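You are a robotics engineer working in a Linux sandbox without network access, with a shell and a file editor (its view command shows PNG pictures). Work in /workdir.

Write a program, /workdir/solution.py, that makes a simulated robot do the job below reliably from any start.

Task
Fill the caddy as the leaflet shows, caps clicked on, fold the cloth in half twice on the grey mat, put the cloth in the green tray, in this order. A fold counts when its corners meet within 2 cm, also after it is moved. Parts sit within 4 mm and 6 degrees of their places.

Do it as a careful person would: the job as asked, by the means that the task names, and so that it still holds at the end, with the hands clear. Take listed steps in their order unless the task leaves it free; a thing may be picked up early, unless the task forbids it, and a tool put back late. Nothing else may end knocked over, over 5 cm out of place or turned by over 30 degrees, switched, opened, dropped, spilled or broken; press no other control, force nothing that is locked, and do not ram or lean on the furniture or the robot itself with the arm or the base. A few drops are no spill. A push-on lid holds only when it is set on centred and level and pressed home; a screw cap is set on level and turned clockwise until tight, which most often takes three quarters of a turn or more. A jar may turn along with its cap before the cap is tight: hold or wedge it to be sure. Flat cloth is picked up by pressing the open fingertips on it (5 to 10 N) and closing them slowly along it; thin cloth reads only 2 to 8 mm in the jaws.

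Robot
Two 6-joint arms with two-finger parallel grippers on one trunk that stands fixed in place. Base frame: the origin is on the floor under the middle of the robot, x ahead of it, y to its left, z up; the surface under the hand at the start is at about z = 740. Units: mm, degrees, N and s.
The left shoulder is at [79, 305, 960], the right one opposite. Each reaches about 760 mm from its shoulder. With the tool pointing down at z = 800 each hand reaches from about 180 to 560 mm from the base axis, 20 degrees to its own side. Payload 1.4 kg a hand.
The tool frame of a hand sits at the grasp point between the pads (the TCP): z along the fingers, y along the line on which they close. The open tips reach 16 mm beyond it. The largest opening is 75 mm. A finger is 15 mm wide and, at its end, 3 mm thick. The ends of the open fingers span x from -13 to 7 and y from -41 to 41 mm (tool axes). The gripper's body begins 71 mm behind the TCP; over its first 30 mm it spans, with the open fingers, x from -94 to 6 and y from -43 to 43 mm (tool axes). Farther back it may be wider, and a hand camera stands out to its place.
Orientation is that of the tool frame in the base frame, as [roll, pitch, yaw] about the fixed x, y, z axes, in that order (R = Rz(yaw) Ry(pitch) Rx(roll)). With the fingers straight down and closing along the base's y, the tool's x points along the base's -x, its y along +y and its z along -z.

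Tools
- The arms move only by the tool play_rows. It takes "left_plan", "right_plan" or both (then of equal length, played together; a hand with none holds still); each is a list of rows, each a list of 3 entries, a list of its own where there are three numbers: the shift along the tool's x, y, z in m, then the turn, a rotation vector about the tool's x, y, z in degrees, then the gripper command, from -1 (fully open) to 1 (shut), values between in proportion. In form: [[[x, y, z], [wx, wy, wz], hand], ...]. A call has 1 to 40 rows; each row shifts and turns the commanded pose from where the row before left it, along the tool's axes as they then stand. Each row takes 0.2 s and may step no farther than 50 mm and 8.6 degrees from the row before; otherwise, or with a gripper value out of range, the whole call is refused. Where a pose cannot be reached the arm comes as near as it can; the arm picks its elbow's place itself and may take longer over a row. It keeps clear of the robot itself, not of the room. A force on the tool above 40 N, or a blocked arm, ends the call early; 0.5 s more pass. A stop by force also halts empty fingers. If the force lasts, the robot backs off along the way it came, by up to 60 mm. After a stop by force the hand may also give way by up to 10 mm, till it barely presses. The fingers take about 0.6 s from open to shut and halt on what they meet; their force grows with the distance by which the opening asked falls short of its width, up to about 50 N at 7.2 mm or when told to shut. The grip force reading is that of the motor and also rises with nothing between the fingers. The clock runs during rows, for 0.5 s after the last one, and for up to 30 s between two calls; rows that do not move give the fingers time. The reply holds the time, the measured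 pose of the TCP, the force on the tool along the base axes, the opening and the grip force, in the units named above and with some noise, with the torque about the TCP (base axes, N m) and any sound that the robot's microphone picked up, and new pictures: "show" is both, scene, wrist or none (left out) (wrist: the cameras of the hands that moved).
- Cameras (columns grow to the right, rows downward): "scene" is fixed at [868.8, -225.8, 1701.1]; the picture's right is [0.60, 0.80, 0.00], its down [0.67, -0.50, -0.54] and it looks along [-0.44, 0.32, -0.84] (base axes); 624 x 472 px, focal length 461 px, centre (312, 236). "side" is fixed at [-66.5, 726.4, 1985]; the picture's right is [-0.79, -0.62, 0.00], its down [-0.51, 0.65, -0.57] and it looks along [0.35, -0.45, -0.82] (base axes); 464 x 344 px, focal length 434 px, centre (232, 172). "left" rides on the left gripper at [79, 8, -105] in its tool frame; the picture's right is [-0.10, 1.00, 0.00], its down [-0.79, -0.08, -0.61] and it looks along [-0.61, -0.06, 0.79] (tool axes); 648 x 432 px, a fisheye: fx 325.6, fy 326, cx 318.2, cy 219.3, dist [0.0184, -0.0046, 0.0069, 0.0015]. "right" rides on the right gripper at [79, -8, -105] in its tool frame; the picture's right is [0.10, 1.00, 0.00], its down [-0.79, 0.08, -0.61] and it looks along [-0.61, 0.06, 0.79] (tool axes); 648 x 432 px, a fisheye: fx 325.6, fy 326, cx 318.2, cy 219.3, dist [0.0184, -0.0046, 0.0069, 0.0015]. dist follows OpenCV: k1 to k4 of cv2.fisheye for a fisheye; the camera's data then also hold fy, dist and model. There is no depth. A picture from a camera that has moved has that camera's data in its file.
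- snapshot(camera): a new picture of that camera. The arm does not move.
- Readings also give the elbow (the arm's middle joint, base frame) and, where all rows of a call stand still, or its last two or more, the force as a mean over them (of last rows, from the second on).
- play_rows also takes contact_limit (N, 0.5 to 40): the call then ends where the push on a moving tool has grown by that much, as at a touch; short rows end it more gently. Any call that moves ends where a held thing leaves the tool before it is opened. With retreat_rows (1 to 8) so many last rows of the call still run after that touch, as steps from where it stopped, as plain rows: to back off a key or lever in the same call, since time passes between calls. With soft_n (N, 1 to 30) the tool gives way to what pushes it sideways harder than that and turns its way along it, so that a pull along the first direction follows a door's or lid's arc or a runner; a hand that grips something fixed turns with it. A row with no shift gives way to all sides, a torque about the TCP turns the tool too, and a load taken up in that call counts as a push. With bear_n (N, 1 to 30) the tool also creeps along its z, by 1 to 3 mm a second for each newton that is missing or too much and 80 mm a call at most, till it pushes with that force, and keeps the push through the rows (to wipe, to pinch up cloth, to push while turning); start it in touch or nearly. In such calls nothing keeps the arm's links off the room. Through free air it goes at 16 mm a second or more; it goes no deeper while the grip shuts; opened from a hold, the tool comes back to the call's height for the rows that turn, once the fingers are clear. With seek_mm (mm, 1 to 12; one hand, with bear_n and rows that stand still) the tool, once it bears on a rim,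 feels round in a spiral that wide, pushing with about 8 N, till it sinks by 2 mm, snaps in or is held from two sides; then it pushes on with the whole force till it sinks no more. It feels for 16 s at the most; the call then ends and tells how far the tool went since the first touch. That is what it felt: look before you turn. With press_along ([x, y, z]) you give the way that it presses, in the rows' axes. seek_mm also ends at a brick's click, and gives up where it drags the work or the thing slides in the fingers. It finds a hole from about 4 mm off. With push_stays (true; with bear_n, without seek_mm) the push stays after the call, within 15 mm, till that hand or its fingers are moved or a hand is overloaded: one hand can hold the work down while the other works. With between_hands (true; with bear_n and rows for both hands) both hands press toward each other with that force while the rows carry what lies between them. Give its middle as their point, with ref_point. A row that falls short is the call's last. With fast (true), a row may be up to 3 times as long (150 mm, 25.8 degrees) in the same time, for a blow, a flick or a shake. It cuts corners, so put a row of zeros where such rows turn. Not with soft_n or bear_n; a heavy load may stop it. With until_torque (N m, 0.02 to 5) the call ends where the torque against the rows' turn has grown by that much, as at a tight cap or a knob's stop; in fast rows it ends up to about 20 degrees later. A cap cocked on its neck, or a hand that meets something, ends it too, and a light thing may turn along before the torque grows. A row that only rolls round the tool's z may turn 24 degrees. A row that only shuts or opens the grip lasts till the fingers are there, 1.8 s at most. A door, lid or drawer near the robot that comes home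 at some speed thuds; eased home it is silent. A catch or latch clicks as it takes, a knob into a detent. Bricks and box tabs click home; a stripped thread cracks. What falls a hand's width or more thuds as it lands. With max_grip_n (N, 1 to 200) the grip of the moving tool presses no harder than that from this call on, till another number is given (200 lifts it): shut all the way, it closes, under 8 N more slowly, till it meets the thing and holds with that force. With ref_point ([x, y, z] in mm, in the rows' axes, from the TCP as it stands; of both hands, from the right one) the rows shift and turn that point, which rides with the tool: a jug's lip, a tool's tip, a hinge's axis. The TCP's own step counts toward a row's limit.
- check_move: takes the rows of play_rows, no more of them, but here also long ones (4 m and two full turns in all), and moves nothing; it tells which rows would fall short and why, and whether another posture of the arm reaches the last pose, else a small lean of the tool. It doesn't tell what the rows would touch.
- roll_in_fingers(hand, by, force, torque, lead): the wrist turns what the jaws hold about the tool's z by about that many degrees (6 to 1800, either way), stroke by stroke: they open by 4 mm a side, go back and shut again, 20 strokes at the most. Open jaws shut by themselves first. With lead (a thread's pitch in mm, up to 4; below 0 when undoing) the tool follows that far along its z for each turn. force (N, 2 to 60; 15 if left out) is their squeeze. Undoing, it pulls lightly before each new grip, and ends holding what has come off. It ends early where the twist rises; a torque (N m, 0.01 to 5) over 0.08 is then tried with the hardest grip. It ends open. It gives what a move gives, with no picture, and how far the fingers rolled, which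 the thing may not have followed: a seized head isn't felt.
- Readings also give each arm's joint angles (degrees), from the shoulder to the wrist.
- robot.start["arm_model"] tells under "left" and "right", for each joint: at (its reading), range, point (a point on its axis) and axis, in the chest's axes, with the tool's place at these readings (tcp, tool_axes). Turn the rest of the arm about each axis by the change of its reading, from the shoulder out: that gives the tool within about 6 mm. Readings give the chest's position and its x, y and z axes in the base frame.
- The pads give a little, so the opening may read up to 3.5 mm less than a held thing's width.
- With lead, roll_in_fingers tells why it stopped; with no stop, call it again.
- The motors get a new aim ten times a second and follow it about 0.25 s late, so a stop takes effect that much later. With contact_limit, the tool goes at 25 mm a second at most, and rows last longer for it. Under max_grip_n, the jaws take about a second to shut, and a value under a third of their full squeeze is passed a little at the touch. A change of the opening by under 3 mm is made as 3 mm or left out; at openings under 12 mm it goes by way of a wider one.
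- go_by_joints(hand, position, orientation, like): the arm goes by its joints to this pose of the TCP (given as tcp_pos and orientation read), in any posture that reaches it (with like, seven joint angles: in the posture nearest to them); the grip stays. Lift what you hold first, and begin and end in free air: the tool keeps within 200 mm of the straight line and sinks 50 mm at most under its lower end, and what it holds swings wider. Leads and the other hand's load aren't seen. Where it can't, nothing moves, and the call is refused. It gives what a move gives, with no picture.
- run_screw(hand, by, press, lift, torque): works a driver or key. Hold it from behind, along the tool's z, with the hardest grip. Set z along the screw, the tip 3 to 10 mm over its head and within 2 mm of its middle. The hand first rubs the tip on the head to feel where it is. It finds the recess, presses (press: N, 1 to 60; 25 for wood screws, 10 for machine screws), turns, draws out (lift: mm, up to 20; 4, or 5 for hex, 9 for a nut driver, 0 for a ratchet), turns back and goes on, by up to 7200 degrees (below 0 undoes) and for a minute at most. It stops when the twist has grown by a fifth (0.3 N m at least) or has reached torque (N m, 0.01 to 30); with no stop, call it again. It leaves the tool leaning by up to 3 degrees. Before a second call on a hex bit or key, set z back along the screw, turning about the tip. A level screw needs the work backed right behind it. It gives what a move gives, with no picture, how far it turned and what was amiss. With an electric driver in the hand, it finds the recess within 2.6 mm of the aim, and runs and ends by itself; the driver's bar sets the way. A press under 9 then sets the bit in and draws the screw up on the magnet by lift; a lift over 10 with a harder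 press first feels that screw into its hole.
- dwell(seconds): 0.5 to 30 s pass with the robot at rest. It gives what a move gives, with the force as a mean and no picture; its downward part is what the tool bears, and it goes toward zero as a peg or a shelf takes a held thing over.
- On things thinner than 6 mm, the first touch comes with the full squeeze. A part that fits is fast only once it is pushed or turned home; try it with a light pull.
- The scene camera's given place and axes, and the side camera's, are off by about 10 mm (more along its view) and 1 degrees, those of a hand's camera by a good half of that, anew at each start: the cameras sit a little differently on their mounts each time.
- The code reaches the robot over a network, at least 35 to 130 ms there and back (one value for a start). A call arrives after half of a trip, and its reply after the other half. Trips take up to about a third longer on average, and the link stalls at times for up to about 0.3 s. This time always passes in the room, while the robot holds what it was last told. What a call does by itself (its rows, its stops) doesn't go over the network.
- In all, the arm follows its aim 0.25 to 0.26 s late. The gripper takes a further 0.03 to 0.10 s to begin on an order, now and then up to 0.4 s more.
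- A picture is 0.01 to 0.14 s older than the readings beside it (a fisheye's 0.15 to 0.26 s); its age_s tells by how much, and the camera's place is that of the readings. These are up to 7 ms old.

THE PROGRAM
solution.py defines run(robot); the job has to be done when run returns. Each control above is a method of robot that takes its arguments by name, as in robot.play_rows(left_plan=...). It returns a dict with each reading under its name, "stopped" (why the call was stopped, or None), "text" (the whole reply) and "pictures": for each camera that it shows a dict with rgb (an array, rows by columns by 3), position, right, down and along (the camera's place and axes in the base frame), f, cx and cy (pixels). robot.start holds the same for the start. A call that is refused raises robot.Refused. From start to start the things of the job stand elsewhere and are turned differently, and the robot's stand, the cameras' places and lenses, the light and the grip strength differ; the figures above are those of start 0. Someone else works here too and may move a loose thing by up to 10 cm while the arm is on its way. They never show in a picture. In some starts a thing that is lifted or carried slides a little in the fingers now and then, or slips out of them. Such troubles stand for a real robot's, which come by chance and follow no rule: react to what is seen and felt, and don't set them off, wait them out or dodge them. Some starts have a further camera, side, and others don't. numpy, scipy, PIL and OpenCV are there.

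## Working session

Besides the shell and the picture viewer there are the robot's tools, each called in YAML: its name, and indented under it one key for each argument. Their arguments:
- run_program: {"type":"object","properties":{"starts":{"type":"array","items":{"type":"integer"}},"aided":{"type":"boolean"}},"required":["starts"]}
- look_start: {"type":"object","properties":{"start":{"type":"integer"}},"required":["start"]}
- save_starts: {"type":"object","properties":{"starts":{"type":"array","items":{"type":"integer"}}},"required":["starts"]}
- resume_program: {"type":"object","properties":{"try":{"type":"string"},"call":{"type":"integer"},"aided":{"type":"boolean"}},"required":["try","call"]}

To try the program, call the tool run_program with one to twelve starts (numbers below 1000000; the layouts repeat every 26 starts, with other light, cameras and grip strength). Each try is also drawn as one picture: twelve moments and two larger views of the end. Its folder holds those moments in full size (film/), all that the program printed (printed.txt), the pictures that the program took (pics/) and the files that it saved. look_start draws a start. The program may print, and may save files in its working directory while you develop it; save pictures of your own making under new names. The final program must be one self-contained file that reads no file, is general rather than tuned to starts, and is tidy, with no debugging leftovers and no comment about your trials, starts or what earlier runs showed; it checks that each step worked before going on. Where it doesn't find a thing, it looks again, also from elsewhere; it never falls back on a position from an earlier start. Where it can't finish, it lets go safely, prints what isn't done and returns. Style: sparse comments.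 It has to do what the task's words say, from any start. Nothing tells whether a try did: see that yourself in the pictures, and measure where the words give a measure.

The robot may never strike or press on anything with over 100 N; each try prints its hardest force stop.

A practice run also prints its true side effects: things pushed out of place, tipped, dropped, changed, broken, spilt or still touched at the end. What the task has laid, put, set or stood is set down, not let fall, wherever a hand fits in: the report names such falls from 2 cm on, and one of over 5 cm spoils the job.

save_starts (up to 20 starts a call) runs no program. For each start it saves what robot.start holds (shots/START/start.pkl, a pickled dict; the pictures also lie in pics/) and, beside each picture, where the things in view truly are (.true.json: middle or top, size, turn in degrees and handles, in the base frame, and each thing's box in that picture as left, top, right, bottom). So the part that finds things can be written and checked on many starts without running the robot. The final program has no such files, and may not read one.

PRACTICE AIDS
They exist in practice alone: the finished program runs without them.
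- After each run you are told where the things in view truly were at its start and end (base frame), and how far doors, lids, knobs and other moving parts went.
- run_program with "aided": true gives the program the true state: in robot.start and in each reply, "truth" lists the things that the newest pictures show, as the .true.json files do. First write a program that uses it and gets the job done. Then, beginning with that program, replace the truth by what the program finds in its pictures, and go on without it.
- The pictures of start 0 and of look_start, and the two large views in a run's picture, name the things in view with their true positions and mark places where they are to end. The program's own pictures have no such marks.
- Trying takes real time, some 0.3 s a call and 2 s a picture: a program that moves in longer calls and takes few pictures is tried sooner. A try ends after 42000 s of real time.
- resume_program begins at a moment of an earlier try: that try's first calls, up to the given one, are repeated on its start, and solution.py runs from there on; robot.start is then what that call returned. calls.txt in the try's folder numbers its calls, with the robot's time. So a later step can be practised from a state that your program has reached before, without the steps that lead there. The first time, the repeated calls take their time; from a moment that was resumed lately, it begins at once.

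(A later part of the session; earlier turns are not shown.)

```bash
cd /workdir && ./lg.sh 171_start1010 'gripped' 22 | cut -c1-1800; echo; ./lg.sh 171_start1009 'freed' 8 | cut -c1-900; echo; ./lg.sh 171_start1008 'freed' 8 | cut -c1-900;echo; ./lg.sh 171_start1004 'freed' 8 | cut -c1-900; echo; ./lg.sh 171_start1006 'freed' 8 | cut -c1-900
```

```text
gripped 212 c3 -34,-158, 13| 4, -4, 14| 2, -2, 2| -4, 4, 12| SPREAD 15 xy 11 top 24 41.8 3.1 ;lifted 216 c3 -54,-144, 79| 1, 0, 14| 1, -1, 3| -6, 7, 8| SPREAD 14 xy 11 top 85 74.8 3.1 ; blue 0.00 21; drape skew -6 tilt 39;down 218 c3 175,-391, 22| 2, -1, 14| 1, -1, 3| -4, 6, 9| SPREAD 14 xy 9 top 30 74.8 3.1 ;freed 220 c3 181,-390, 26| -2, -12, 13| -5, -7, -2| -1, 1, 13| SPREAD 17 xy 12 top 30 74.8 28.1 ;aslant 226 c3 181,-390, 26| -2, -12, 13| -5, -7, -2| -1, 1, 13| SPREAD 17 xy 12 top 30 74.8 74.8 ; height 24 lag 7 [11 9 24 24];skim0 231 c3 179,-389, 25| -3, -15, 12| -6, -9, 0| -5, -2, 14| SPREAD 19 xy 15 top 25 74.8 0.0 ;skim1 232 c3 198,-402, 21| 10, -29, 9| -14, -19, 0| 11, -17, 18| SPREAD 32 xy 30 top 27 74.8 0.0 ;patted 241 c3 196,-400, 9| 9, -29, 8| -13, -14, 0| 9, -16, 6| SPREAD 31 xy 30 top 24 74.8 0.0 ;aslant 247 c3 196,-400, 9| 9, -29, 8| -13, -14, 0| 9, -16, 6| SPREAD 31 xy 30 top 24 74.8 75.0 ; height 9 lag 13 [1 1 9 7];above 250 c3 196,-400, 9| 9, -29, 8| -13, -14, 0| 9, -16, 6| SPREAD 31 xy 30 top 24 74.8 75.0 ; c23 [1 -16] outmost [27 -15] top [16 -7] [17 -5];above 263 c3 188,-398, 14| 4, -28, 10| -14, -13, 0| 0, -13, 11| SPREAD 30 xy 28 top 20 74.8 75.0 ; c23 [1 -16] outmost [23 -18] top [9 -10] [9 -9];above 278 c3 183,-396, 14| 3, -30, 12| -14, -14, 0| -4, -13, 11| SPREAD 32 xy 30 top 22 74.8 74.8 ; c23 [2 -16] outmost [25 -19] top [6 -12] [6 -12];above 289 c3 181,-398, 14| 3, -30, 10| -14, -13, 0| -6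, -14, 11| SPREAD 32 xy 30 top 23 74.8 75.0 ; c23 [2 -16] outmost [25 -20] top [6 -14] [6 -14]; JUMP 295 tray [582 -436 744] [595 -445 744]; JUMP 295 green tray [582 -436 755] [595 -445 755];

freed 222 c3 161,-387, 25| 2, -6, 11| -4, -4, -6| -1, 2, 12| SPREAD 19 xy 8 top 28 74.4 27.6 ;aslant 228 c3 161,-387, 25| 2, -6, 11| -4, -4, -6| -1, 2, 12| SPREAD 19 xy 8 top 28 74.4 75.0 ; height 23 lag 13 [11 5 22 23];skim0 233 c3 160,-384, 29| -0, -8, 11| -4, -6, -8| -3, 1, 15| SPREAD 24 xy 9 top 29 74.4 0.0 ;skim1 234 c3 181,-402, 18| 8, -25, 9| -18, -19, 0| 11, -19, 15| SPREAD 33 xy 29 top 31 74.4 0.0 ;patted 243 c3 179,-397, 9| 8, -26, 5| -19, -18, 0| 9, -16, 6| SPREAD 29 xy 28 top 21 74.4 0.0 ;aslant 249 c3 179,-397, 9| 8, -26, 5| -19, -18, 0| 9, -16, 6| SPREAD 29 xy 28 top 21 74.4 75.0 ; height 8 lag 11 [1 1 6 7]; JUMP 255 tray [537 -374 745] [683 -376 744];

freed 282 c3 295,-365, 25| 4, -12, 14| -1, -1, 2| 3, -3, 15| SPREAD 19 xy 13 top 29 42.1 28.1 ;aslant 288 c3 295,-365, 25| 4, -12, 14| -1, -1, 2| 3, -3, 15| SPREAD 19 xy 13 top 29 42.1 74.7 ; height 21 lag 13 [8 10 22 23];skim0 293 c3 296,-365, 27| 5, -13, 14| -1, -2, 1| 4, -2, 17| SPREAD 20 xy 14 top 27 42.1 0.0 ;skim1 294 c3 298,-370, 11| 3, -19, 8| -1, -2, 2| 5, -6, 8| SPREAD 21 xy 19 top 25 42.1 0.0 ;patted 300 c3 299,-368, 10| 3, -19, 7| -1, -2, 2| 7, -5, 7| SPREAD 20 xy 19 top 25 42.1 0.0 ;aslant 306 c3 299,-368, 10| 3, -19, 7| -1, -2, 2| 7, -5, 7| SPREAD 20 xy 19 top 25 42.1 75.1 ; height 9 lag 17 [1 3 8 8];above 309 c3 299,-368, 10| 3, -19, 7| -1, -2, 2| 7, -5, 7| SPREAD 20 xy 19 top 25 42.1 75.1 ;

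freed 231 c3 260,-371, 26| -1, -6, 13| 1, -5, 9| 0, -1, 23| SPREAD 23 xy 6 top 26 41.6 28.4 ;aslant 237 c3 260,-371, 26| -1, -6, 13| 1, -5, 9| 0, -1, 23| SPREAD 23 xy 6 top 26 41.6 74.8 ; height 22 lag 5 [1 10 14 24];skim0 241 c3 261,-371, 25| -1, -5, 13| 1, -5, 9| 1, 0, 22| SPREAD 22 xy 5 top 25 41.6 0.0 ;skim1 242 c3 262,-373, 18| 2, -4, 6| 4, -5, 4| 1, -2, 15| SPREAD 15 xy 6 top 20 41.6 0.0 ;patted 251 c3 263,-373, 16| 2, -5, 4| 4, -6, 2| 1, -2, 13| SPREAD 13 xy 7 top 20 41.6 0.0 ;aslant 257 c3 263,-373, 16| 2, -5, 4| 4, -6, 2| 1, -2, 13| SPREAD 13 xy 7 top 20 41.6 75.0 ; height 11 lag 5 [1 3 5 14]; JUMP 264 tray [588 -416 744] [627 -418 744];

freed 309 c3 165,-377, 24| -4, -3, 13| -7, -11, 1| -5, 3, 10| SPREAD 17 xy 14 top 30 74.5 28.1 ;aslant 315 c3 165,-377, 24| -4, -3, 13| -7, -11, 1| -5, 3, 10| SPREAD 17 xy 14 top 30 74.5 74.8 ; height 18 lag 9 [12 13 25 22];skim0 319 c3 165,-378, 22| -7, -6, 9| -6, -12, 1| -5, 2, 8| SPREAD 16 xy 14 top 33 74.5 0.0 ;skim1 320 c3 166,-382, 14| -5, -7, 8| -5, -9, 7| -1, 2, 7| SPREAD 13 xy 12 top 30 74.5 0.0 ;patted 329 c3 169,-380, 8| -5, -8, 6| -5, -10, 2| 2, 4, 5| SPREAD 16 xy 16 top 20 74.5 0.0 ;aslant 335 c3 169,-380, 8| -5, -8, 6| -5, -10, 2| 2, 4, 5| SPREAD 16 xy 16 top 20 74.5 75.0 ; height 6 lag 14 [1 3 7 6];above 338 c3 169,-380, 8| -5, -8, 6| -5, -10, 2| 2, 4, 5| SPREAD 16 xy 16 top 20 74.5 75.0 ;
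```

```bash
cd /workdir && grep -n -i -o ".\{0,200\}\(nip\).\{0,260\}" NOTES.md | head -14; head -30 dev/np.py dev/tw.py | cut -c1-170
```

```text
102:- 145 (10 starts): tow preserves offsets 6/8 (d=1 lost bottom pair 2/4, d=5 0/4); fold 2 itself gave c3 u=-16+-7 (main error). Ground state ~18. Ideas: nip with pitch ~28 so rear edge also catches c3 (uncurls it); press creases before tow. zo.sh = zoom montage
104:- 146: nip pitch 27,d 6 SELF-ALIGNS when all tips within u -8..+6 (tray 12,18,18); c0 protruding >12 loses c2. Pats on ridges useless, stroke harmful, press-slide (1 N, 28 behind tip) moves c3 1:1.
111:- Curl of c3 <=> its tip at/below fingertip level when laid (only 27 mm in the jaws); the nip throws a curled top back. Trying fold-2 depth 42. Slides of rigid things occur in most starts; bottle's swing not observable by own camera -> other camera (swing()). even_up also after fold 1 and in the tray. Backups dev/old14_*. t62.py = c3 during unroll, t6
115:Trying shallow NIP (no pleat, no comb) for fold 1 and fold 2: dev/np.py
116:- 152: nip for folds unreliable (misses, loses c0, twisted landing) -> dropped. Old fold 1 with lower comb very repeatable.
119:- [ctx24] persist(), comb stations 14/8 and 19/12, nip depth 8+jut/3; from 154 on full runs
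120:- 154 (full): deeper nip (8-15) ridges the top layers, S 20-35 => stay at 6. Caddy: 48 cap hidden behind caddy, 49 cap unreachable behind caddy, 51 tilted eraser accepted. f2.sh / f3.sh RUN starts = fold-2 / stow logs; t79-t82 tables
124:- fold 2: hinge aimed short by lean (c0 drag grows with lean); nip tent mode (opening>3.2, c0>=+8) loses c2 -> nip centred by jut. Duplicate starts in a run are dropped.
==> dev/np.py <==
def _nip_at(self, arm, corner, edges, layers, depth, force, inward, sense):
    """inward: the hand faces the cloth; sense: side (of cross(UP,out)) whose edge is to go up"""
    out = unit(sum(edges)); way = np.cross(UP, out); arm.facing = 1 if inward else -1
    pitch = K('pin', -8) if inward else K('pout', 20)
    grip = lambda spot, width, lean=0: self.posture(arm, spot, way, arm.facing, [lean], pitch, width, [40 * UP], (0, -8, 8, -16, 16))
    for _ in range(3):
        self.hover(arm, grip(level(corner - depth * out, self.ground(corner)), 60), 60)
        view = self.look(arm)
        seen = cloth_corner([view], corner, *edges, self.ground(corner) + 2 * layers - 1, 60)
        self.tell('end ' + arm.side, seen, view)
        if seen is None: break
        miss, corner = norm(seen - corner), seen
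        if miss < 12: break
    spot = level(corner - depth * out, self.ground(corner)); width = K('w', 46)
    self.grip(arm, width); tool = grip(spot, width)
    self.touch(arm, tool, -7 * UP)
    self.play({arm: np.linspace(arm.order, self.bearing_on(arm, -force * UP, fingertip(tool.R)), 3)[1:]})
    self.fingers(arm, way)
    widths = np.r_[np.linspace(arm.opening, 13, int(arm.opening / 6))[1:], 0, 0]
    tool = arm.tool(); L = K('roll', 0)
    leans = sense * L * np.clip((2 * depth + 14 - widths) / 10, 0, 1)
    tools = Pose(np.tile(self.tip(arm), (len(widths), 1)), turn(np.outer(leans, out)) @ tool.R) * Pose(-TIP)
    changes = np.nan_to_num(arm.joints(tools) - arm.joints(tool))
    with suppress(Slipped):
        self.play({arm: arm.order + changes}, [jaw(width) for width in widths])
    self.fingers(arm, way)
    held = self.clinch(arm)
    self.tell('nip ' + arm.side, None, self.look(arm))
    return corner, way, held


==> dev/tw.py <==
def _tow(b):
    arm, (corner, edges) = b.right, b.stack
    out = unit(sum(edges)); b.shot('x'); corner = level(b.corners()[2]); arm.facing = -1
    tell = lambda tag: b.tell(tag, None, b.look(arm))
    home = b.tray.pose.p; excess = norm((home - SHOULDER['right'])[:2]) - 510
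    if excess > 75: b.find(b.tray); b.shift_tray(home + [-excess, np.clip(b.on_mat(0, -325)[1] - home[1], -15, 15), 0])
    way, _ = b.draping(); log('tray', b.tray.pose.p - corner, bearing(way))
    tool = b.posture(arm, level(corner - K('d', 6) * out), np.cross(UP, out), -1, [0], K('pitch', 8), 40, [40 * UP], (0, -8, 8, -16, 16))
    b.hover(arm, tool, K('w', 44)); tell('stack')
    b.straddle(arm, tool); tell('gripped')
    b.carry({arm: b.trailing(level(b.tip(arm)), out, [(0, 20), (0, 45)])}, 8); tell('lifted')
    spot = level(b.tray.pose.p + K('corner', 112) * way, TABLE + 4); n = norm(spot - corner); h = K('high', 75)
    b.carry({arm: b.trailing(spot, unit(spot - corner), [(n - 20, h), (n - 120, h)])}, 12); tell('over'); b.shot('over')
    b.carry({arm: b.trailing(spot, way, [(90, h - 15), (30, 35), (0, 7)])}, 12)
    b.turned = rot(2, bearing(way) - bearing(out)); tell('down')
    for _ in range(2):
        with suppress(Slipped): b.grip([arm], 28, 4)
    spot = level(b.tip(arm), TABLE + 4)
    b.carry({arm: b.trailing(spot, way, [(0, 22), (0, 57)])}); tell('freed')
    for back in K('pats', (12,)): b.pat(arm, spot - back * way + 3 * UP); tell('patted')
Folder.tow = _tow
```

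```bash
cd /workdir && sed -i "s/        if w=='height':H.append(l\[7:\])/        if w=='height':H.append(l[7:])\n        if w=='gripped':op=l.split()[-1]\n        if w=='freed':top=m[3]/; s/d\[5:\].replace('_start','.'),H\[0\],S/d[5:].replace('_start','.')+' o'+op+' T'+top,H[0],S/; s/if h>=15 or 'patted' in S or S\['STOW'\]\[0\]>=18/if (h>=19 or S['freed'][0]>=20) and S['freed'][0]<40/" t142.py && python3 t142.py 156 157 158 163 164 165 166 171
```

```text
Traceback (most recent call last):
  File "/workdir/t142.py", line 13, in <module>
    if w=='freed':top=m[3]
                      ~^^^
TypeError: 'NoneType' object is not subscriptable
```

```bash
cd /workdir && sed -i "s/if w=='freed':top/if w=='freed' and m:top/" t142.py && python3 t142.py 156 157 158 163 164 165 166 171
```

```text
164.1025 o2.1 T29 11 [12 2 13 13 ] f24/22 S24/24
158.70 o1.9 T24 14 [10 11 13 22 ] f24/21 S12/11
163.54 o3.8 T34 14 [13 7 1 17 ] f33/32 S38/38
163.53 o2.4 T33 15 [ 1 2 6 31 ] f38/23 S30/23
163.57 o3.3 T27 16 [ 1 14 9 24 ] f24/13 S23/13
164.51 o3.1 T27 16 [ 1 8 19 12 ] f22/13 S20/16
157.44 o2.0 T36 18 [11 24 15 30 ] f24/14 p21/17 S18/16
164.49 o3.0 T29 18 [ 1 21 1 15 ] f36/30 p30/29 S34/32
157.12 o2.0 T25 19 [ 9 14 20 20 ] f13/7 p9/8 S7/6
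158.56 o2.9 T29 19 [ 9 16 19 18 ] f12/7 p7/7 S8/8
165.27 o2.5 T38 19 [ 1 1 21 20 ] f34/28 p40/33 S27/25
165.49 o2.5 T50 19 [10 23 14 16 ] f17/16 p18/18 S15/13
166.85 o2.7 T30 19 [ 8 12 17 28 ] f28/20 p27/21 S25/20
166.87 o3.2 T31 19 [10 10 18 20 ] f17/17 p17/17 S17/16
158.52 o2.8 T27 20 [10 13 15 25 ] f16/7 p9/8 S9/8
164.64 o2.9 T36 20 [10 17 20 20 ] f11/4 p7/5 S9/6
164.69 o2.5 T31 20 [11 18 12 28 ] f20/19 p20/19 S20/19
165.76 o4.4 T31 20 [12 13 16 29 ] f27/22 p27/22 S33/24
156.12 o3.1 T30 21 [ 1 18 24 20 ] f23/8 p14/8 S12/7
156.4 o2.3 T27 21 [ 9 18 21 17 ] f14/11 p15/14 S16/15
171.1008 o2.2 T29 21 lag 13 [ 8 10 22 23 ] f19/13 p20/19 S20/19
158.57 o3.1 T25 22 [12 15 2 21 ] f20/9 p23/23 S22/22
171.1004 o2.6 T26 22 lag 5 [ 1 10 14 24 ] f23/6 p13/7 S13/6
163.61 o2.5 T28 23 [ 1 2 26 25 ] f32/21 p38/36 S38/36
164.76 o6.3 T40 23 [10 1 11 9 ] f17/14 p21/21 S23/23
165.44 o2.3 T30 23 [10 16 17 28 ] f19/5 p17/5 S16/7
171.1009 o2.7 T28 23 lag 13 [11 5 22 23 ] f19/8 p29/28 S18/16
171.1010 o3.1 T30 24 lag 7 [11 9 24 24 ] f17/12 p31/30 S31/30
163.52 o2.8 T26 25 [ 9 16 21 22 ] f13/5 p11/9 S11/9
164.59 o3.0 T36 27 [ 1 23 24 34 ] f35/18 p21/21 S21/21
165.48 o2.3 T33 29 [12 21 28 30 ] f18/6 p20/19 S20/18
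156.22 o3.9 T38 34 [ 6 8 34 25 ] f35/21 p33/32 S33/32
76
```

```bash
cd /workdir && cat dev/fl.py dev/cgo.py; grep -n "def tell" -A22 dev/cdbg.py | cut -c1-220; for s in 1004 1005 1006 1008 1009 1010; do grep -a "^ *down\|^ *freed\|^ *stack\|^ *gripped" runs/171_start$s/out.txt | awk '{printf "%s %s; ", $1,$2}'; echo; done
```

```text
def _load(f):
    f = open(f, 'rb'); L = []
    while True:
        try: L.append(pickle.load(f))
        except EOFError: return L
def run(robot):
    robot = Rec(robot); t0 = time.time()
    try:
        pick_variant(); best = []
        for d in open('/workdir/tmp/from').read().split():
            L = _load(f'/workdir/runs/{d}/log.pkl')
            best += [(abs(r['clock'] - robot.start['clock']) / 10 + norm(np.subtract(r['right_tcp_pos'], robot.start['right_tcp_pos'])), d, n) for n, _, _, r in L if 'right_tcp_pos' in r]
        _, d, n = min(best); log('from', d, n)
        for k, _, _, r in _load(f'/workdir/runs/{d}/log.pkl')[:n + 1]: robot.truth.update({t['name']: t for t in r.get('truth') or []})
        b = Job.__new__(Job); b.__dict__.update(undump(glob.glob(f'/workdir/runs/{d}/ck*fold-again*')[0], robot)); robot.n = n; b.views = {}
        S = [s for s in _load(f'/workdir/runs/{d}/states.pkl') if s[0] <= n][-1]; b.tray.pose = Pose(*S[3]['tray'][:2])
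        for a in b.arms:
            if int(d[:3]) < 165: s, w = drift(a.offsets); f = SHOULDER[a.side]; a.base = a.base * (Pose(f + s, turn(np.degrees(w))) * Pose(-f)).inv()
            a.lead[:] = 0; a.read(robot.start); a.order = a.q.copy(); a.grip = jaw(a.opening)
        b.right.order = inverse('right', *_commanded(d, n))
        out = b.tray_place().R @ heading(-45); b.turned = b.tray_place().R
        b.tell('freed'); b.flatten(level(b.tip(b.right), TABLE + 4), out); b.tell('STOW', None, b.watch(b.right, level(b.corners()[2])))
    except Stuck as e: log('STUCK', e, *[f.name for f in traceback.extract_tb(e.__traceback__)][1:])
    except Exception: print(traceback.format_exc()[-300:]); log(traceback.format_exc())
    print('calls', robot.n, 'real %.0f' % (time.time() - t0))
def _commanded(d, n):
    L = _load(f'/workdir/runs/{d}/log.pkl'); P = Pose(*pose_of(L[0][3], 'right'))
    for k, name, kw, r in L[1:n + 1]:
        for p, w, g in kw.get('right_plan', []): P = P * Pose(1000 * np.array(p), turn(np.array(w)))
        if r.get('stopped') and 'right_plan' in kw: P = Pose(*pose_of(r, 'right'))
    return P.p, P.R
def run(robot):
    robot = Rec(robot); t0 = time.time(); S = os.getcwd().split('start')[-1].split('_')[0]; f = '/workdir/tmp/cal/%s.pkl' % S
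    try:
        pick_variant(); THICK.update(K('thick', {})); PRESS.update(K('press', {}))
        if robot.start['clock'] > 1: b = restore(Folder, robot); b.__dict__.setdefault('snaps', 0)
        elif os.path.exists(f):
            b = Folder.__new__(Folder); b.__dict__.update(undump(f, robot)); b.__dict__.setdefault('snaps', 0)
            for a in b.arms: a.lead[:] = 0; a.grip = -1.; a.read(robot.start); a.order = a.q.copy()
            b.park(b.right); b.park(b.left)
        else: b = Folder(robot); b.calibrate(); dump(b.__dict__, f)
        if not b.things:
            b.furnish()
            if b.bottle.pose.p[1] < b.mat.p[1] + 275 or S == "5": b.find(b.caddy); b.place(b.bottle); b.park(b.left); b.park(b.right); log('CLEARED')
        b.fixtures[0] = box(-2000, 2000, -2000, 2000, 0, TABLE + 22); stage = getattr(b, 'stage', 0)
        for k, name in enumerate(K('steps', ['fold_once', 'fold_again', 'stow'])):
            if k < stage: continue
            getattr(b, name)(); b.park(b.left); b.park(b.right); b.shot(name); b.tell(name.upper()); b.stage = k + 1; checkpoint(b, name.replace('_', '-'))
    except Stuck as e: log('STUCK', e, *[f.name for f in traceback.extract_tb(e.__traceback__)][2:])
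    except Exception: print(traceback.format_exc()[-300:]); log(traceback.format_exc())
    print('calls', robot.n, 'real %.0f' % (time.time() - t0))
stack 218; gripped 227; down 229; freed 231; 
stack 225; gripped 234; down 240; freed 242; 
gripped 36.3; stack 298; gripped 305; down 307; freed 309; 
gripped 36.4; stack 268; gripped 278; down 280; freed 282; 
stack 207; gripped 214; down 220; freed 222; 
stack 201; gripped 212; down 218; freed 220; 
```

```bash
cd /workdir && cat src/c_arm.py | sed -n 1,148p
```

```text
FLEX = np.array([0., .035, .065, .13, .35, 0.])
BACKLASH = .11
STICTION = np.array([.24, .25, .2, .15, .15, .15])
STIFFNESS = np.radians([80e3, 80e3, 80e3, 10e3, 10e3, 10e3])
LINK_MASS = [0., 1.47, .98, .47, .4, .8]
OPEN = 75.


class Stuck(Exception):
    """A step that did not work."""


class Lost(Stuck):
    """A thing that is nowhere to be seen."""


class Halted(Stuck):
    """A move that ended early."""


class Slipped(Halted):
    """A thing that has left the fingers."""


def joint_axes(frames):
    return [frame[..., k] for frame, k in zip(frames, (2, 1, 1, 1, 2, 0))]


def drift(offsets):
    """The shift and the turn about the shoulder by which the readings make up for the joints' offsets at the fingertips."""
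    a, b, c, d, e, f = offsets
    return np.array([4.3 * c + 4.1 * d + 1.5, -1.1 * e - .6 * f, b + 2.1 * c - .6 * d - 1]), np.radians([0, -.85 * (b + 1) - .2 * c, -a - .27 * e])


def deviation(side, q, offsets):
    """Degrees by which the links stand off the readings: by offsets, their own weight, and drift, which fades as the arm stretches."""
    origins, frames, _, _ = chain(side, q)
    axes = joint_axes(frames)
    centres = [origins[0], (origins[1] + origins[2]) / 2, (origins[2] + origins[3]) / 2 + 20 * frames[2][..., 2],
               (origins[3] + origins[4]) / 2, origins[4] + 20 * frames[4][..., 0], origins[4] + frames[5] @ [80., 0., -10.]]
    moments = [sum(LINK_MASS[k] * (centres[k] - origins[j]) for k in range(j, 6)) for j in range(6)]
    torque = np.stack([.00981 * np.cross(moment, axis)[..., 2] for moment, axis in zip(moments, axes)], -1)
    screws = np.stack([np.concatenate([np.cross(axis, origins[0] - origin), axis], -1) for axis, origin in zip(axes, origins)], -1)
    bend = np.degrees(np.linalg.solve(screws, np.concatenate(drift(offsets))[:, None] + 0 * screws[..., :1])[..., 0])
    return offsets + FLEX * torque + BACKLASH * np.tanh(torque / .05) + bend / np.maximum(np.abs(bend).max(-1, keepdims=True) / 8.3, 1)


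class Arm:
    """One arm. Its joint angles are those of the motors; its poses are true ones, as far as it is calibrated."""

    def __init__(self, side, reply):
        self.side = side
        self.offsets = np.zeros(6)
        self.mount = Pose(*MOUNT[side])
        self.base = Pose()
        self.lens = Lens(reply['pictures'][side])
        self.lead = np.zeros(6)
        self.grip = -1.
        self.held = self.hold = self.grasp = None
        self.read(reply)
        self.order = self.q.copy()

    def read(self, reply):
        self.q = inverse(self.side, *pose_of(reply, self.side))
        if not np.all(np.abs(self.q - joints_of(reply, self.side)) < 3):
            self.q = joints_of(reply, self.side)
        self.q[0] -= BACKLASH * self.lead[0]
        self.opening = reply[self.side + '_grip_width']
        self.force = np.array(reply.get(self.side + '_mean force', reply[self.side + '_ft_force']), float)

    def tool(self, q=None):
        q = self.q if q is None else q
        return self.base * Pose(*forward(self.side, q + deviation(self.side, q, self.offsets)))

    def joints(self, tool):
        local = (self.base.inv() * tool)[...]
        true = inverse(self.side, local.p, local.R)
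        q = true - deviation(self.side, true - self.offsets + [0, 0, 4, 0, 0, 0], self.offsets)
        for part in (.9, .8):
            q = q + part * (true - deviation(self.side, q, self.offsets) - q)
        return q

    def slack(self, q):
        """Degrees left to the nearest joint limit (the stretched elbow counts as one)."""
        stretched = 20 + np.clip(.8 * drift(self.offsets)[0][0], 0, 8)
        room = np.minimum(q - Q_LOW - [0, 0, stretched, 0, 0, 0], Q_HIGH - q).min(-1)
        return np.where(np.isnan(room), -99., room)

    def balls(self, q, opening, load=None):
        """Balls that cover the arm from the elbow on, and what it holds."""
        origins, frames, *tool = chain(self.side, q + deviation(self.side, q, self.offsets))
        fore = [origins[2] + frames[2] @ [x, 0., z] for x, z in ((0, 0), (60, 55), (120, 60), (180, 60), (245, 60))]
        centres = self.base.carry(np.stack(fore + [origins[4], origins[4] + 55 * frames[4][..., 2]], -2))
        radii = np.broadcast_to(np.array([48., 38, 36, 36, 44, 44, 42])[:, None], centres.shape[:-1] + (1,))
        hand = hand_balls(self.side, opening)
        hand = hand if load is None else np.r_[hand, load]
        return np.concatenate([carry_balls(self.base * Pose(*tool), hand), np.concatenate([centres, radii], -1)], -2)

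    def load(self):
        return carry_balls(self.hold, self.held.shape.balls) if self.held else None

    def solids(self):
        """The arm as an obstacle for the other one."""
        balls, half = self.balls(self.q, self.opening)[-8:], self.opening / 2
        balls = np.r_[balls, [[*(balls[1, :3] + SHOULDER[self.side]) / 2, 70]]]
        hand = [box(-97, 9, -47, 47, -103, -69), box(0, 97, -26, 26, -123, -87)]
        hand += [box(x, 7, -half - thick, half + thick, z - 18, z) for x, thick, z in ((-24, 5, 16), (-43, 12, -2), (-62, 19, -20), (-88, 27, -38), (-88, 27, -52))]
        return [Solid(Pose(centre), [0, 0, 0], pad=r) for *centre, r in balls] + [solid.at(self.tool()) for solid in hand]

    def levers(self, point, q=None):
        """Millimetres that a point of the tool moves for a degree of each joint."""
        q = self.q if q is None else q
        return ((self.tool(q + .01 * np.eye(6)) * Pose(point)).p - (self.tool(q) * Pose(point)).p).T / .01

    def line(self, goal, step=25., start=None):
        start = start or self.tool()
        n = int(max(norm(goal.p - start.p) / step, norm(turn_of(start.R.T @ goal.R)) / 5)) + 1
        return self.joints(start.toward(goal, np.arange(1, n + 1) / n))

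    def sweep(self, vias, step=30.):
        """A path through joint space, in steps that rows can take."""
        path, start = [], self.q
        for via in vias:
            poses = self.tool(np.linspace(start, via, 25))
            shift = norm(np.diff(poses.p, axis=0)).max()
            swing = norm(turn_of(np.swapaxes(poses.R[:-1], 1, 2) @ poses.R[1:])).max()
            ticks = np.linspace(0, 1, int(24 * max(shift / step, swing / 6)) + 2)
            path += list(start + np.outer(np.r_[ticks[1] / 2, ticks[1:-1], 1 - ticks[1] / 3, 1], via - start))
            start = via

    def orders(self, path):
        """Motor orders for a path: each joint is led by as much as friction keeps it back."""
        orders, last = [], self.q
        for q in path:
            moved = np.abs(q - last) > .02
            self.lead = np.where(moved, np.sign(q - last), self.lead)
            last = np.where(moved, q, last)
            orders.append(last + STICTION * self.lead)
        return np.array(orders)

    def steps(self, orders):
        poses = Pose(*forward(self.side, np.r_[[self.order], orders]))
        steps = poses[:-1].inv() * poses[1:]
        return steps.p, turn_of(steps.R)

    def rows(self, orders, grips):
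        return [[(p / 1000).tolist(), w.tolist(), float(g)] for p, w, g in zip(*self.steps(orders), grips)]
```

```bash
cd /workdir
cat > tmp/e.py <<'E'
from ed import *
sub('dev/fl.py',"""        b.tell('freed'); b.flatten(level(b.tip(b.right), TABLE + 4), out); b.tell('STOW', None, b.watch(b.right, level(b.corners()[2])))
""","""        arm = b.right; arm.facing = -1; arm.grip = 1.; b.tell('down'); spot = level(b.tip(arm), TABLE + 4)
        for step, *a in K('seq', []):
            if step == 'low':
                tool = b.holding(arm, spot + a[0] * UP + a[2] * out, np.cross(UP, out), pitch=a[1]); persist(b.carry, {arm: [tool]}, 5, free=False)
            if step == 'free':
                b.grip(arm, 28); b.carry({arm: b.trailing(spot, out, [(0, 22), (0, 57)])})
            if step == 'pat': b.pat(arm, spot + a[0] * out + 3 * UP, out, a[1], skim=a[2] if len(a) > 2 else 0.)
            if step == 'iron':
                at, w0, w1, force, pitch, back = a
                tool = b.posture(arm, spot + at * out + 3 * UP, np.cross(UP, out), -1, [0], pitch, w1, [40 * UP], (0, -8, 8, -16, 16))
                b.hover(arm, tool, w0); b.touch(arm, tool, -force * UP); b.tell('pressed')
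                if w1 != w0: b.play({arm: [arm.order] * 5}, [jaw(w) for w in np.linspace(max(w0, 13), w1, 5)])
                if back: b.drag(arm, b.tip(arm) - back * out)
                b.relax(arm); b.rise(arm)
            b.tell(step + 'X')
        b.tell('STOW', None, b.watch(b.right, level(b.corners()[2])))
""")
E
PYTHONPATH=. python3 tmp/e.py; grep -n "def _\?tell" -A16 dev/cdbg.py | cut -c1-240; sed -n 1,146p src/g_motion.py
```

```text
7:def _tell(self, tag, seen=None, view=None):
8-    C = _corners(self); s = ''
9-    if view is not None: cv2.imwrite('v_%03d_%s.jpg' % (self.robot.n, tag.replace(' ', '-')), view.rgb[..., ::-1])
10-    if C is None: return log(tag, self.robot.n, seen)
11-    f = lambda c: '%4.0f,%4.0f,%3.0f|' % tuple(c @ getattr(self, 'turned', np.eye(3))); t = self.robot.truth['cloth']
12-    if seen is not None: s = 'err ' + ' '.join('%.1f,%.1f' % tuple((p - C[norm(C - p).argmin()])[:2]) for p in np.atleast_2d(seen))
13-    elif view is not None and tag[:3] in ('nea', 'far', 'end'): s = 'UNSEEN'
14-    two = norm(C[0] - C[1]) < 150
15-    log('%-12s %3d c3 %s' % (tag, self.robot.n, f(self.mat.inv().carry(C[3:])[0])), f(C[0] - C[2 if two else 3]), *((f(C[1] - C[2]), f(C[3] - C[2]), 'SPREAD %.0f xy %.0f' % (max(norm(p - q) for p, q in combinations(C, 2)), max(norm((p - 
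16-        'top %.0f' % (t['top_z'] - MAT), '%.1f %.1f' % (self.left.opening, self.right.opening), s)
17-def _fingers(self, arm, way):
18-    T = arm.tool(); f = T.carry(fingertip(T.R) + np.array([[0, 1, 0], [0, -1, 0]]) * arm.opening / 2); f = f[np.argsort(f @ way)]
19-    if arm.opening > 15:
20-        self._f0 = f; C = _corners(self)
21-        if C is not None: log('     pin', *[(np.array([way, np.cross(UP, way)]) @ (f[1] - c)).round() for c in C if norm(c - f[0]) < 50][:2])
22-    else: log('     pinch', arm.side, 'tilt %.0f z %.1f %.1f -> %.1f inner slid %.1f opening %.1f' % (np.degrees(np.arccos(-T.R[2, 2])), *(self._f0[:, 2] - MAT), f[0, 2] - MAT, (f[1] - self._f0[1]) @ way, arm.opening))
23-Motion.tell, Motion.fingers, Motion.corners = _tell, _fingers, _corners
PARK = {'left': np.array([10., -28., 98., 85., 0., 0.]), 'right': np.array([-25., -28., 98., 85., 0., 0.])}
EFFORT = np.array([1.5, 1.5, 1., .7, .7, .4])
ROBOT = [box(-100, 170, -430, 430, 785, 860), rod(860, 1800, 50)] + [rod(-100, 40, 62).at(Pose(p)) for p in SHOULDER.values()]


def jaw(width):
    return float(np.clip(1 - 2 * width / OPEN, -1, 1))


def resample(values, times):
    return np.stack([np.interp(times, np.arange(len(values)), column) for column in np.transpose(values)], -1)


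class Motion:
    """Moves the arms among the obstacles."""

    def __init__(self, robot):
        self.robot = robot
        self.left, self.right = self.arms = [Arm(side, robot.start) for side in ('left', 'right')]
        self.fixtures, self.things = [], []
        self.chance = np.random.default_rng(1)
        self.snaps = 0

    def other(self, arm):
        return self.right if arm is self.left else self.left

    def scenery(self, skip=()):
        return [solid for thing in self.things if thing not in skip and all(thing is not arm.held for arm in self.arms)
                for solid in thing.solids()]

    def obstacles(self, arm, skip=()):
        return self.fixtures + [solid.at(arm.base) for solid in ROBOT] + self.scenery(skip)

    def play(self, orders, grips=None, **options):
        """Sends each arm its motor orders, cut into rows that the robot accepts."""
        if not all(np.isfinite(o).all() for o in orders.values()):
            raise Stuck('a pose is out of reach')
        orders = {arm: np.clip(o, Q_LOW + .3, Q_HIGH - .3) for arm, o in orders.items()}
        sizes = [np.maximum(norm(shift) / 42, norm(swing) / 7.5) for shift, swing in (arm.steps(o) for arm, o in orders.items())]
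        times = np.concatenate([k + np.arange(1, n + 1) / n for k, n in enumerate(np.max(sizes, 0).astype(int) + 1)])
        rows = {arm: resample(np.c_[np.r_[[arm.order], o], np.r_[arm.grip, [arm.grip] * len(o) if grips is None else grips]], times)
                for arm, o in orders.items()}
        for part in np.array_split(np.arange(len(times)), (len(times) + 39) // 40):
            plans = {arm.side + '_plan': arm.rows(r[part, :6], r[part, 6]) for arm, r in rows.items()}
            try:
                reply = self.robot.play_rows(**plans, **options)
            except self.robot.Refused as refusal:
                raise Stuck(str(refusal))
            self.snaps += any(line.startswith('heard') and ('snap' in line or 'click' in line) for line in reply['text'].splitlines())
            for arm, r in rows.items():
                arm.order, arm.grip = r[part[-1], :6], r[part[-1], 6]
                arm.read(reply)
            if reply['stopped'] or 'fell short' in reply['text'] or 'out of reach' in reply['text']:
                for arm in rows:
                    arm.order = arm.q.copy()
                raise (Slipped if 'held thing' in reply['text'] else Halted)(reply['stopped'] or 'a pose was out of reach')
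        return reply

    def follow(self, paths, free=True):
        """Takes the arms along paths of joint angles; in free air, what they miss corrects the next orders."""
        self.play({arm: arm.orders(path) for arm, path in paths.items()})
        for arm, path in paths.items():
            if free and arm.force[2] < 6:
                arm.order = arm.order + .4 * np.clip(arm.q - path[-1], -1.5, 1.5)

    def glide(self, arm, goal, step=20., free=True):
        path = arm.line(goal, step)
        if arm.slack(path).min() < -1:
            raise Stuck('a straight move is out of reach')
        self.follow({arm: path}, free)

    def nudge(self, arm, shift, point=(0., 0., 0.), rows=1, free=True):
        """Shifts a point of the tool a little, by the three strong joints, which move more finely than the wrist."""
        change = np.linalg.solve(arm.levers(point)[:, :3], shift)
        moved = np.r_[np.abs(change) > .025, [False] * 3]
        path = arm.q + np.outer(np.arange(1, rows + 1) / rows, np.r_[change, 0, 0, 0] * moved)
        self.play({arm: np.where(moved, arm.orders(path), arm.order)})
        if free and arm.force[2] < 6:
            arm.order = arm.order + .5 * moved * np.clip(arm.q - path[-1], -1, 1)

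    def settle(self, arm, target, point=(0., 0., 0.), within=.7, tries=4):
        for _ in range(tries):
            miss = target - (arm.tool() * Pose(point)).p
            if norm(miss * [1, 1, .5]) < within:
                break
            self.nudge(arm, miss, point, int(norm(miss) / 10) + 1)

    def grip(self, arm, width, rows=4, **options):
        for _ in range(3):
            with suppress(Halted):
                return self.play({arm: [arm.order] * rows}, [jaw(width)] * rows, **options)
        raise Stuck('the fingers do not move')

    def bearing_on(self, arm, force, point):
        """Motor orders with which a point of the tool pushes with a force on what it touches."""
        give = np.degrees(force @ arm.levers(point)) / STIFFNESS
        arm.lead = np.sign(give)
        return arm.q + give + STICTION * np.tanh(give / .3)

    def look(self, arm):
        reply = self.play({arm: [arm.order]}, show='wrist')
        return View(arm, reply['pictures'][arm.side]['rgb'])

    def route(self, arm, goal, margin=25.):
        """Joint angles to pass on a free way to the goal."""
        solids, load = self.obstacles(arm) + self.other(arm).solids(), arm.load()
        ends = np.array([arm.q, goal])
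        tools = arm.tool(ends)
        near = gap(solids, arm.balls(ends, arm.opening, load), margin)
        if near[1] < -8:
            raise Stuck('something is in the way of the arm')

        def clear(q):
            way = norm(arm.tool(q).p[:, None] - tools.p)
            need = np.minimum((near + .2 * way).min(1), margin) - 2
            return (gap(solids, arm.balls(q, arm.opening, load), margin) >= need) & (arm.slack(q) >= min(0, arm.slack(ends).min()))

        nodes = [ends - [0, lift, 0, 0, 0, 0] for lift in (5, 10, 17, 25, 35)]
        nodes += [arm.joints(tools.shifted(way * d)) for d in (30, 70, 130) for way in (UP, -tools.R[..., 2], UP - tools.R[..., 2])]
        nodes += [np.c_[ends[:, 0], [PARK[arm.side][1:]] * 2]]
        nodes += [ends - [0, 12, 0, 0, 0, 0] + self.chance.normal(0, 12, (2, 6)) / EFFORT for _ in range(20)]
        nodes = np.concatenate(nodes)
        nodes = nodes[arm.slack(nodes) > 0]
        nodes = np.r_[ends, nodes[clear(nodes)]]
        cost, passed = norm((nodes[:, None] - nodes) * EFFORT) + 4, set()
        while True:
            length, before = sparse.csgraph.dijkstra(cost, False, 1, True)
            if np.isinf(length[0]):
                raise Stuck('there is no free way for the arm')
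            way = [0]
            while way[-1] != 1:
                way.append(before[way[-1]])
            for a, b in zip(way, way[1:]):
                if (a, b) not in passed and not clear(np.linspace(nodes[a], nodes[b], int(cost[a, b] / 1.5) + 2)).all():
                    cost[a, b] = cost[b, a] = 0
                    break
                passed.add((a, b))
            else:
                return nodes[way[1:]]

    def travel(self, arm, goal):
        if np.abs(goal - arm.q).max() > 1:
            self.follow({arm: arm.sweep(self.route(arm, goal))})

    def park(self, arm):
        self.travel(arm, PARK[arm.side])
```

```bash
cd /workdir && cat > fl.sh <<'E'
#!/bin/bash
./var.sh "171_start1004 171_start1006 171_start1008 171_start1009 171_start1010 171_start1005" "[dict(seq=$1)]" dbg cdbg fl
E
cat > fr.sh <<'E'
#!/bin/bash
for r in "$@"; do ./uv.sh $r down lowX freeX patX pressed ironX | sed 's/ seq[^ ]* / /'; done
E
chmod +x fl.sh fr.sh; ./fl.sh "[('low',-2,29,0),('free',),('pat',3,2.5)]"; sed -n '217,221p' runs/171_start1010/calls.txt | cut -c1-150
```

```text
217 448.8 s play_rows
218 456.7 s play_rows
219 458.2 s play_rows
220 460.1 s play_rows
221 462.3 s play_rows
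```

resume_program:
  try: "171_start1010"
  call: 218
  aided: true

```text
start 1010: the program ran to its end; ended at 480 s after 14 calls; force stops 0; side effects: none; picture: runs/172_start1010/film.png
truly, at the start (base frame, mm): marker caddy middle [589.0, 200.0, 763.0], turned -90.0 degrees; black marker middle [423.0, 297.0, 755.0], turned -90.0 degrees; blue marker middle [423.0, 385.0, 755.0], turned -90.0 degrees; red marker middle [423.0, 255.0, 755.0], turned -90.0 degrees; green marker middle [423.0, 341.0, 755.0], turned -90.0 degrees; board eraser middle [595.0, 369.0, 755.0], turned -155.0 degrees; board spray bottle middle [480.0, 180.0, 798.0], turned -35.0 degrees; black marker cap middle [350.0, 95.0, 750.0], turned 29.0 degrees; blue marker cap middle [322.0, 309.0, 750.0], turned 0.0 degrees; red marker cap middle [674.0, 239.0, 750.0], turned 13.0 degrees; green marker cap middle [475.0, 123.0, 750.0], turned -176.0 degrees; cloth middle [582.0, -85.0, 744.0], its own corners [[408.0, 44.0, 743.0], [451.0, -259.0, 743.0], [755.0, -209.0, 741.0], [715.0, 77.0, 743.0]], 99% lying open; grey mat top [534.0, -105.0, 742.0], turned -90.0 degrees; tray top [609.0, -443.0, 744.0], turned -91.0 degrees
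truly, at the end (base frame, mm): marker caddy middle [589.0, 200.0, 763.0], turned -90.0 degrees; black marker middle [423.0, 297.0, 755.0], turned -90.0 degrees; blue marker middle [423.0, 385.0, 755.0], turned -90.0 degrees; red marker middle [423.0, 255.0, 755.0], turned -90.0 degrees; green marker middle [423.0, 341.0, 755.0], turned -90.0 degrees; board eraser middle [595.0, 369.0, 755.0], turned -155.0 degrees; board spray bottle middle [480.0, 180.0, 798.0], turned -35.0 degrees; black marker cap middle [350.0, 95.0, 750.0], turned 29.0 degrees; blue marker cap middle [322.0, 309.0, 750.0], turned 0.0 degrees; red marker cap middle [674.0, 239.0, 750.0], turned 13.0 degrees; green marker cap middle [475.0, 123.0, 750.0], turned -176.0 degrees; cloth middle [586.0, -450.0, 749.0], its own corners [[646.0, -534.0, 752.0], [649.0, -528.0, 752.0], [654.0, -517.0, 750.0], [651.0, -520.0, 753.0]], 26% lying open; grey mat top [534.0, -105.0, 742.0], turned -90.0 degrees; tray top [582.0, -436.0, 744.0], turned -98.0 degrees; green tray middle [582.0, -436.0, 755.0], turned -98.0 degrees; blue charging module middle [609.0, -590.0, 762.0], turned -87.0 degrees
calls 232 real 36
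```

resume_program:
  try: "171_start1004"
  call: 229
  aided: true

```text
start 1004: the program ran to its end; ended at 494 s after 14 calls; force stops 0; side effects: none; picture: runs/173_start1004/film.png
truly, at the start (base frame, mm): marker caddy middle [461.0, 209.0, 763.0], turned -90.0 degrees; black marker middle [323.0, 297.0, 755.0], turned -90.0 degrees; blue marker middle [323.0, 385.0, 755.0], turned -90.0 degrees; red marker middle [323.0, 255.0, 755.0], turned -90.0 degrees; green marker middle [323.0, 341.0, 755.0], turned -90.0 degrees; board eraser middle [592.0, 278.0, 755.0], turned 123.0 degrees; board spray bottle middle [276.0, 198.0, 798.0], turned 2.0 degrees; black marker cap middle [455.0, 365.0, 750.0], turned 0.0 degrees; blue marker cap middle [239.0, 141.0, 750.0], turned 23.0 degrees; red marker cap middle [629.0, 163.0, 750.0], turned -41.0 degrees; green marker cap middle [311.0, 132.0, 750.0], turned -89.0 degrees; cloth middle [464.0, -108.0, 744.0], its own corners [[281.0, 8.0, 743.0], [346.0, -291.0, 743.0], [646.0, -219.0, 741.0], [585.0, 63.0, 743.0]], 99% lying open; grey mat top [434.0, -105.0, 742.0], turned -90.0 degrees; tray top [643.0, -401.0, 744.0], turned -77.0 degrees
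truly, at the end (base frame, mm): marker caddy middle [461.0, 209.0, 763.0], turned -90.0 degrees; black marker middle [323.0, 297.0, 755.0], turned -90.0 degrees; blue marker middle [323.0, 385.0, 755.0], turned -90.0 degrees; red marker middle [323.0, 255.0, 755.0], turned -90.0 degrees; green marker middle [323.0, 341.0, 755.0], turned -90.0 degrees; board eraser middle [592.0, 278.0, 755.0], turned 123.0 degrees; board spray bottle middle [276.0, 198.0, 798.0], turned 2.0 degrees; black marker cap middle [455.0, 365.0, 750.0], turned 0.0 degrees; blue marker cap middle [239.0, 141.0, 750.0], turned 23.0 degrees; red marker cap middle [629.0, 163.0, 750.0], turned -41.0 degrees; green marker cap middle [311.0, 132.0, 750.0], turned -89.0 degrees; cloth middle [601.0, -425.0, 748.0], its own corners [[672.0, -495.0, 749.0], [674.0, -496.0, 747.0], [669.0, -492.0, 745.0], [672.0, -495.0, 757.0]], 26% lying open; grey mat top [434.0, -105.0, 742.0], turned -90.0 degrees; tray top [588.0, -416.0, 744.0], turned -90.0 degrees; green tray middle [588.0, -416.0, 755.0], turned -90.0 degrees; blue charging module middle [509.0, -590.0, 762.0], turned -87.0 degrees
calls 243 real 47
```

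```bash
cd /workdir && ./fr.sh 172 173
```

```text
1010: down 2,1,14|1,0,3|-8,2,9 S14/9 lowX 2,1,15|1,0,3|-8,2,10 S15/9 freeX 8,-12,12|4,-10,3|-1,-4,8 S18/14 patX 8,-17,2|6,-11,2|0,-4,3 S19/19
1004: down 1,1,4|4,0,2|-1,1,5 S6/5 lowX 0,0,5|4,-1,3|-1,0,7 S7/5 freeX 4,-1,6|6,1,3|3,-1,14 S14/6 patX 4,0,4|6,1,2|4,0,12 S13/6
```

resume_program:
  try: "171_start1008"
  call: 280
  aided: true

```text
start 1008: the program ran to its end; ended at 582 s after 16 calls; force stops 0; side effects: none; picture: runs/174_start1008/film.png
truly, at the start (base frame, mm): marker caddy middle [478.0, 255.0, 763.0], turned -85.0 degrees; black marker middle [323.0, 347.0, 755.0], turned -90.0 degrees; blue marker middle [323.0, 435.0, 755.0], turned -90.0 degrees; red marker middle [323.0, 305.0, 755.0], turned -90.0 degrees; green marker middle [323.0, 391.0, 755.0], turned -90.0 degrees; board eraser middle [468.0, 405.0, 755.0], turned 8.0 degrees; board spray bottle middle [364.0, 215.0, 798.0], turned -176.0 degrees; black marker cap middle [289.0, 151.0, 750.0], turned 169.0 degrees; blue marker cap middle [383.0, 150.0, 750.0], turned 16.0 degrees; red marker cap middle [564.0, 329.0, 750.0], turned -90.0 degrees; green marker cap middle [579.0, 263.0, 750.0], turned -129.0 degrees; cloth middle [396.0, -65.0, 744.0], its own corners [[214.0, 51.0, 741.0], [278.0, -247.0, 743.0], [578.0, -176.0, 743.0], [517.0, 106.0, 743.0]], 99% lying open; grey mat top [434.0, -55.0, 742.0], turned -90.0 degrees; tray top [592.0, -380.0, 744.0], turned -102.0 degrees
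truly, at the end (base frame, mm): marker caddy middle [478.0, 255.0, 763.0], turned -85.0 degrees; black marker middle [323.0, 347.0, 755.0], turned -90.0 degrees; blue marker middle [323.0, 435.0, 755.0], turned -90.0 degrees; red marker middle [323.0, 305.0, 755.0], turned -90.0 degrees; green marker middle [323.0, 391.0, 755.0], turned -90.0 degrees; board eraser middle [468.0, 405.0, 755.0], turned 8.0 degrees; board spray bottle middle [465.0, 194.0, 804.0], turned 75.0 degrees; black marker cap middle [289.0, 151.0, 750.0], turned 169.0 degrees; blue marker cap middle [383.0, 150.0, 750.0], turned 16.0 degrees; red marker cap middle [564.0, 329.0, 750.0], turned -90.0 degrees; green marker cap middle [579.0, 263.0, 750.0], turned -129.0 degrees; cloth middle [598.0, -391.0, 750.0], its own corners [[656.0, -479.0, 748.0], [653.0, -466.0, 746.0], [654.0, -465.0, 745.0], [658.0, -468.0, 753.0]], 27% lying open; grey mat top [434.0, -55.0, 742.0], turned -90.0 degrees; tray top [592.0, -380.0, 744.0], turned -102.0 degrees; green tray middle [592.0, -380.0, 755.0], turned -102.0 degrees; blue charging module middle [509.0, -540.0, 762.0], turned -87.0 degrees
calls 296 real 46
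```

resume_program:
  try: "171_start1009"
  call: 220
  aided: true

```text
start 1009: the program ran to its end; ended at 493 s after 13 calls; force stops 0; side effects: none; picture: runs/175_start1009/film.png
truly, at the start (base frame, mm): marker caddy middle [605.0, 261.0, 763.0], turned -141.0 degrees; black marker middle [373.0, 347.0, 755.0], turned -90.0 degrees; blue marker middle [373.0, 435.0, 755.0], turned -90.0 degrees; red marker middle [373.0, 305.0, 755.0], turned -90.0 degrees; green marker middle [373.0, 391.0, 755.0], turned -90.0 degrees; board eraser middle [635.0, 418.0, 755.0], turned -29.0 degrees; board spray bottle middle [365.0, 224.0, 798.0], turned 97.0 degrees; black marker cap middle [474.0, 282.0, 750.0], turned 130.0 degrees; blue marker cap middle [299.0, 168.0, 750.0], turned -164.0 degrees; red marker cap middle [459.0, 169.0, 750.0], turned 7.0 degrees; green marker cap middle [377.0, 165.0, 750.0], turned 116.0 degrees; cloth middle [524.0, -80.0, 744.0], its own corners [[355.0, 56.0, 743.0], [386.0, -248.0, 743.0], [692.0, -211.0, 741.0], [663.0, 76.0, 743.0]], 99% lying open; grey mat top [484.0, -55.0, 742.0], turned -90.0 degrees; tray top [708.0, -372.0, 744.0], turned -86.0 degrees
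truly, at the end (base frame, mm): marker caddy middle [605.0, 261.0, 763.0], turned -141.0 degrees; black marker middle [373.0, 347.0, 755.0], turned -90.0 degrees; blue marker middle [373.0, 435.0, 755.0], turned -90.0 degrees; red marker middle [373.0, 305.0, 755.0], turned -90.0 degrees; green marker middle [373.0, 391.0, 755.0], turned -90.0 degrees; board eraser middle [635.0, 418.0, 755.0], turned -29.0 degrees; board spray bottle middle [365.0, 224.0, 798.0], turned 97.0 degrees; black marker cap middle [474.0, 282.0, 750.0], turned 130.0 degrees; blue marker cap middle [299.0, 168.0, 750.0], turned -164.0 degrees; red marker cap middle [459.0, 169.0, 750.0], turned 7.0 degrees; green marker cap middle [377.0, 165.0, 750.0], turned 116.0 degrees; cloth middle [544.0, -389.0, 749.0], its own corners [[618.0, -460.0, 754.0], [610.0, -463.0, 748.0], [618.0, -451.0, 752.0], [614.0, -455.0, 757.0]], 26% lying open; grey mat top [484.0, -55.0, 742.0], turned -90.0 degrees; tray top [539.0, -374.0, 744.0], turned -94.0 degrees; blue charging module middle [559.0, -540.0, 762.0], turned -87.0 degrees; green tray middle [539.0, -374.0, 755.0], turned -94.0 degrees
calls 233 real 33
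```

```bash
cd /workdir && ./fr.sh 174 175; grep -a -h "^ *\(down\|lowX\|freeX\)" runs/17[2-5]*/out.txt | cut -c1-36 | tr '\n' ' ' | tr -s ' '; ./fl.sh "[('low',-2,29,0),('low',-7,29,0),('free',),('iron',-8,0,26,2,8,0)]"
```

```text
1008: down 11,-1,11|-4,0,3|-1,0,10 S16/14 lowX 8,0,12|-4,0,3|-2,1,10 S15/12 freeX 12,-6,12|-1,-2,1|3,0,9 S18/13 patX 13,-6,3|0,-1,1|5,2,8 S14/14
1009: down 4,-1,6|3,-1,-5|-6,0,8 S16/9 lowX 1,0,6|3,-1,-4|-6,1,8 S15/9 freeX 4,1,8|0,-7,-7|-4,1,10 S19/9 patX 7,-6,2|4,-13,-4|0,-6,5 S15/14
down 218 c3 165,-395, 22| lowX 219 c3 166,-396, 17| freeX 221 c3 171,-395, 17| down 229 c3 252,-376, 19| lowX 230 c3 253,-374, 11| freeX 232 c3 255,-377, 17| down 280 c3 294,-359, 21| lowX 281 c3 295,-359, 17| freeX 283 c3 300,-360, 19| down 220 c3 145,-392, 26| lowX 221 c3 147,-392, 19| freeX 223 c3 150,-392, 23| 
```

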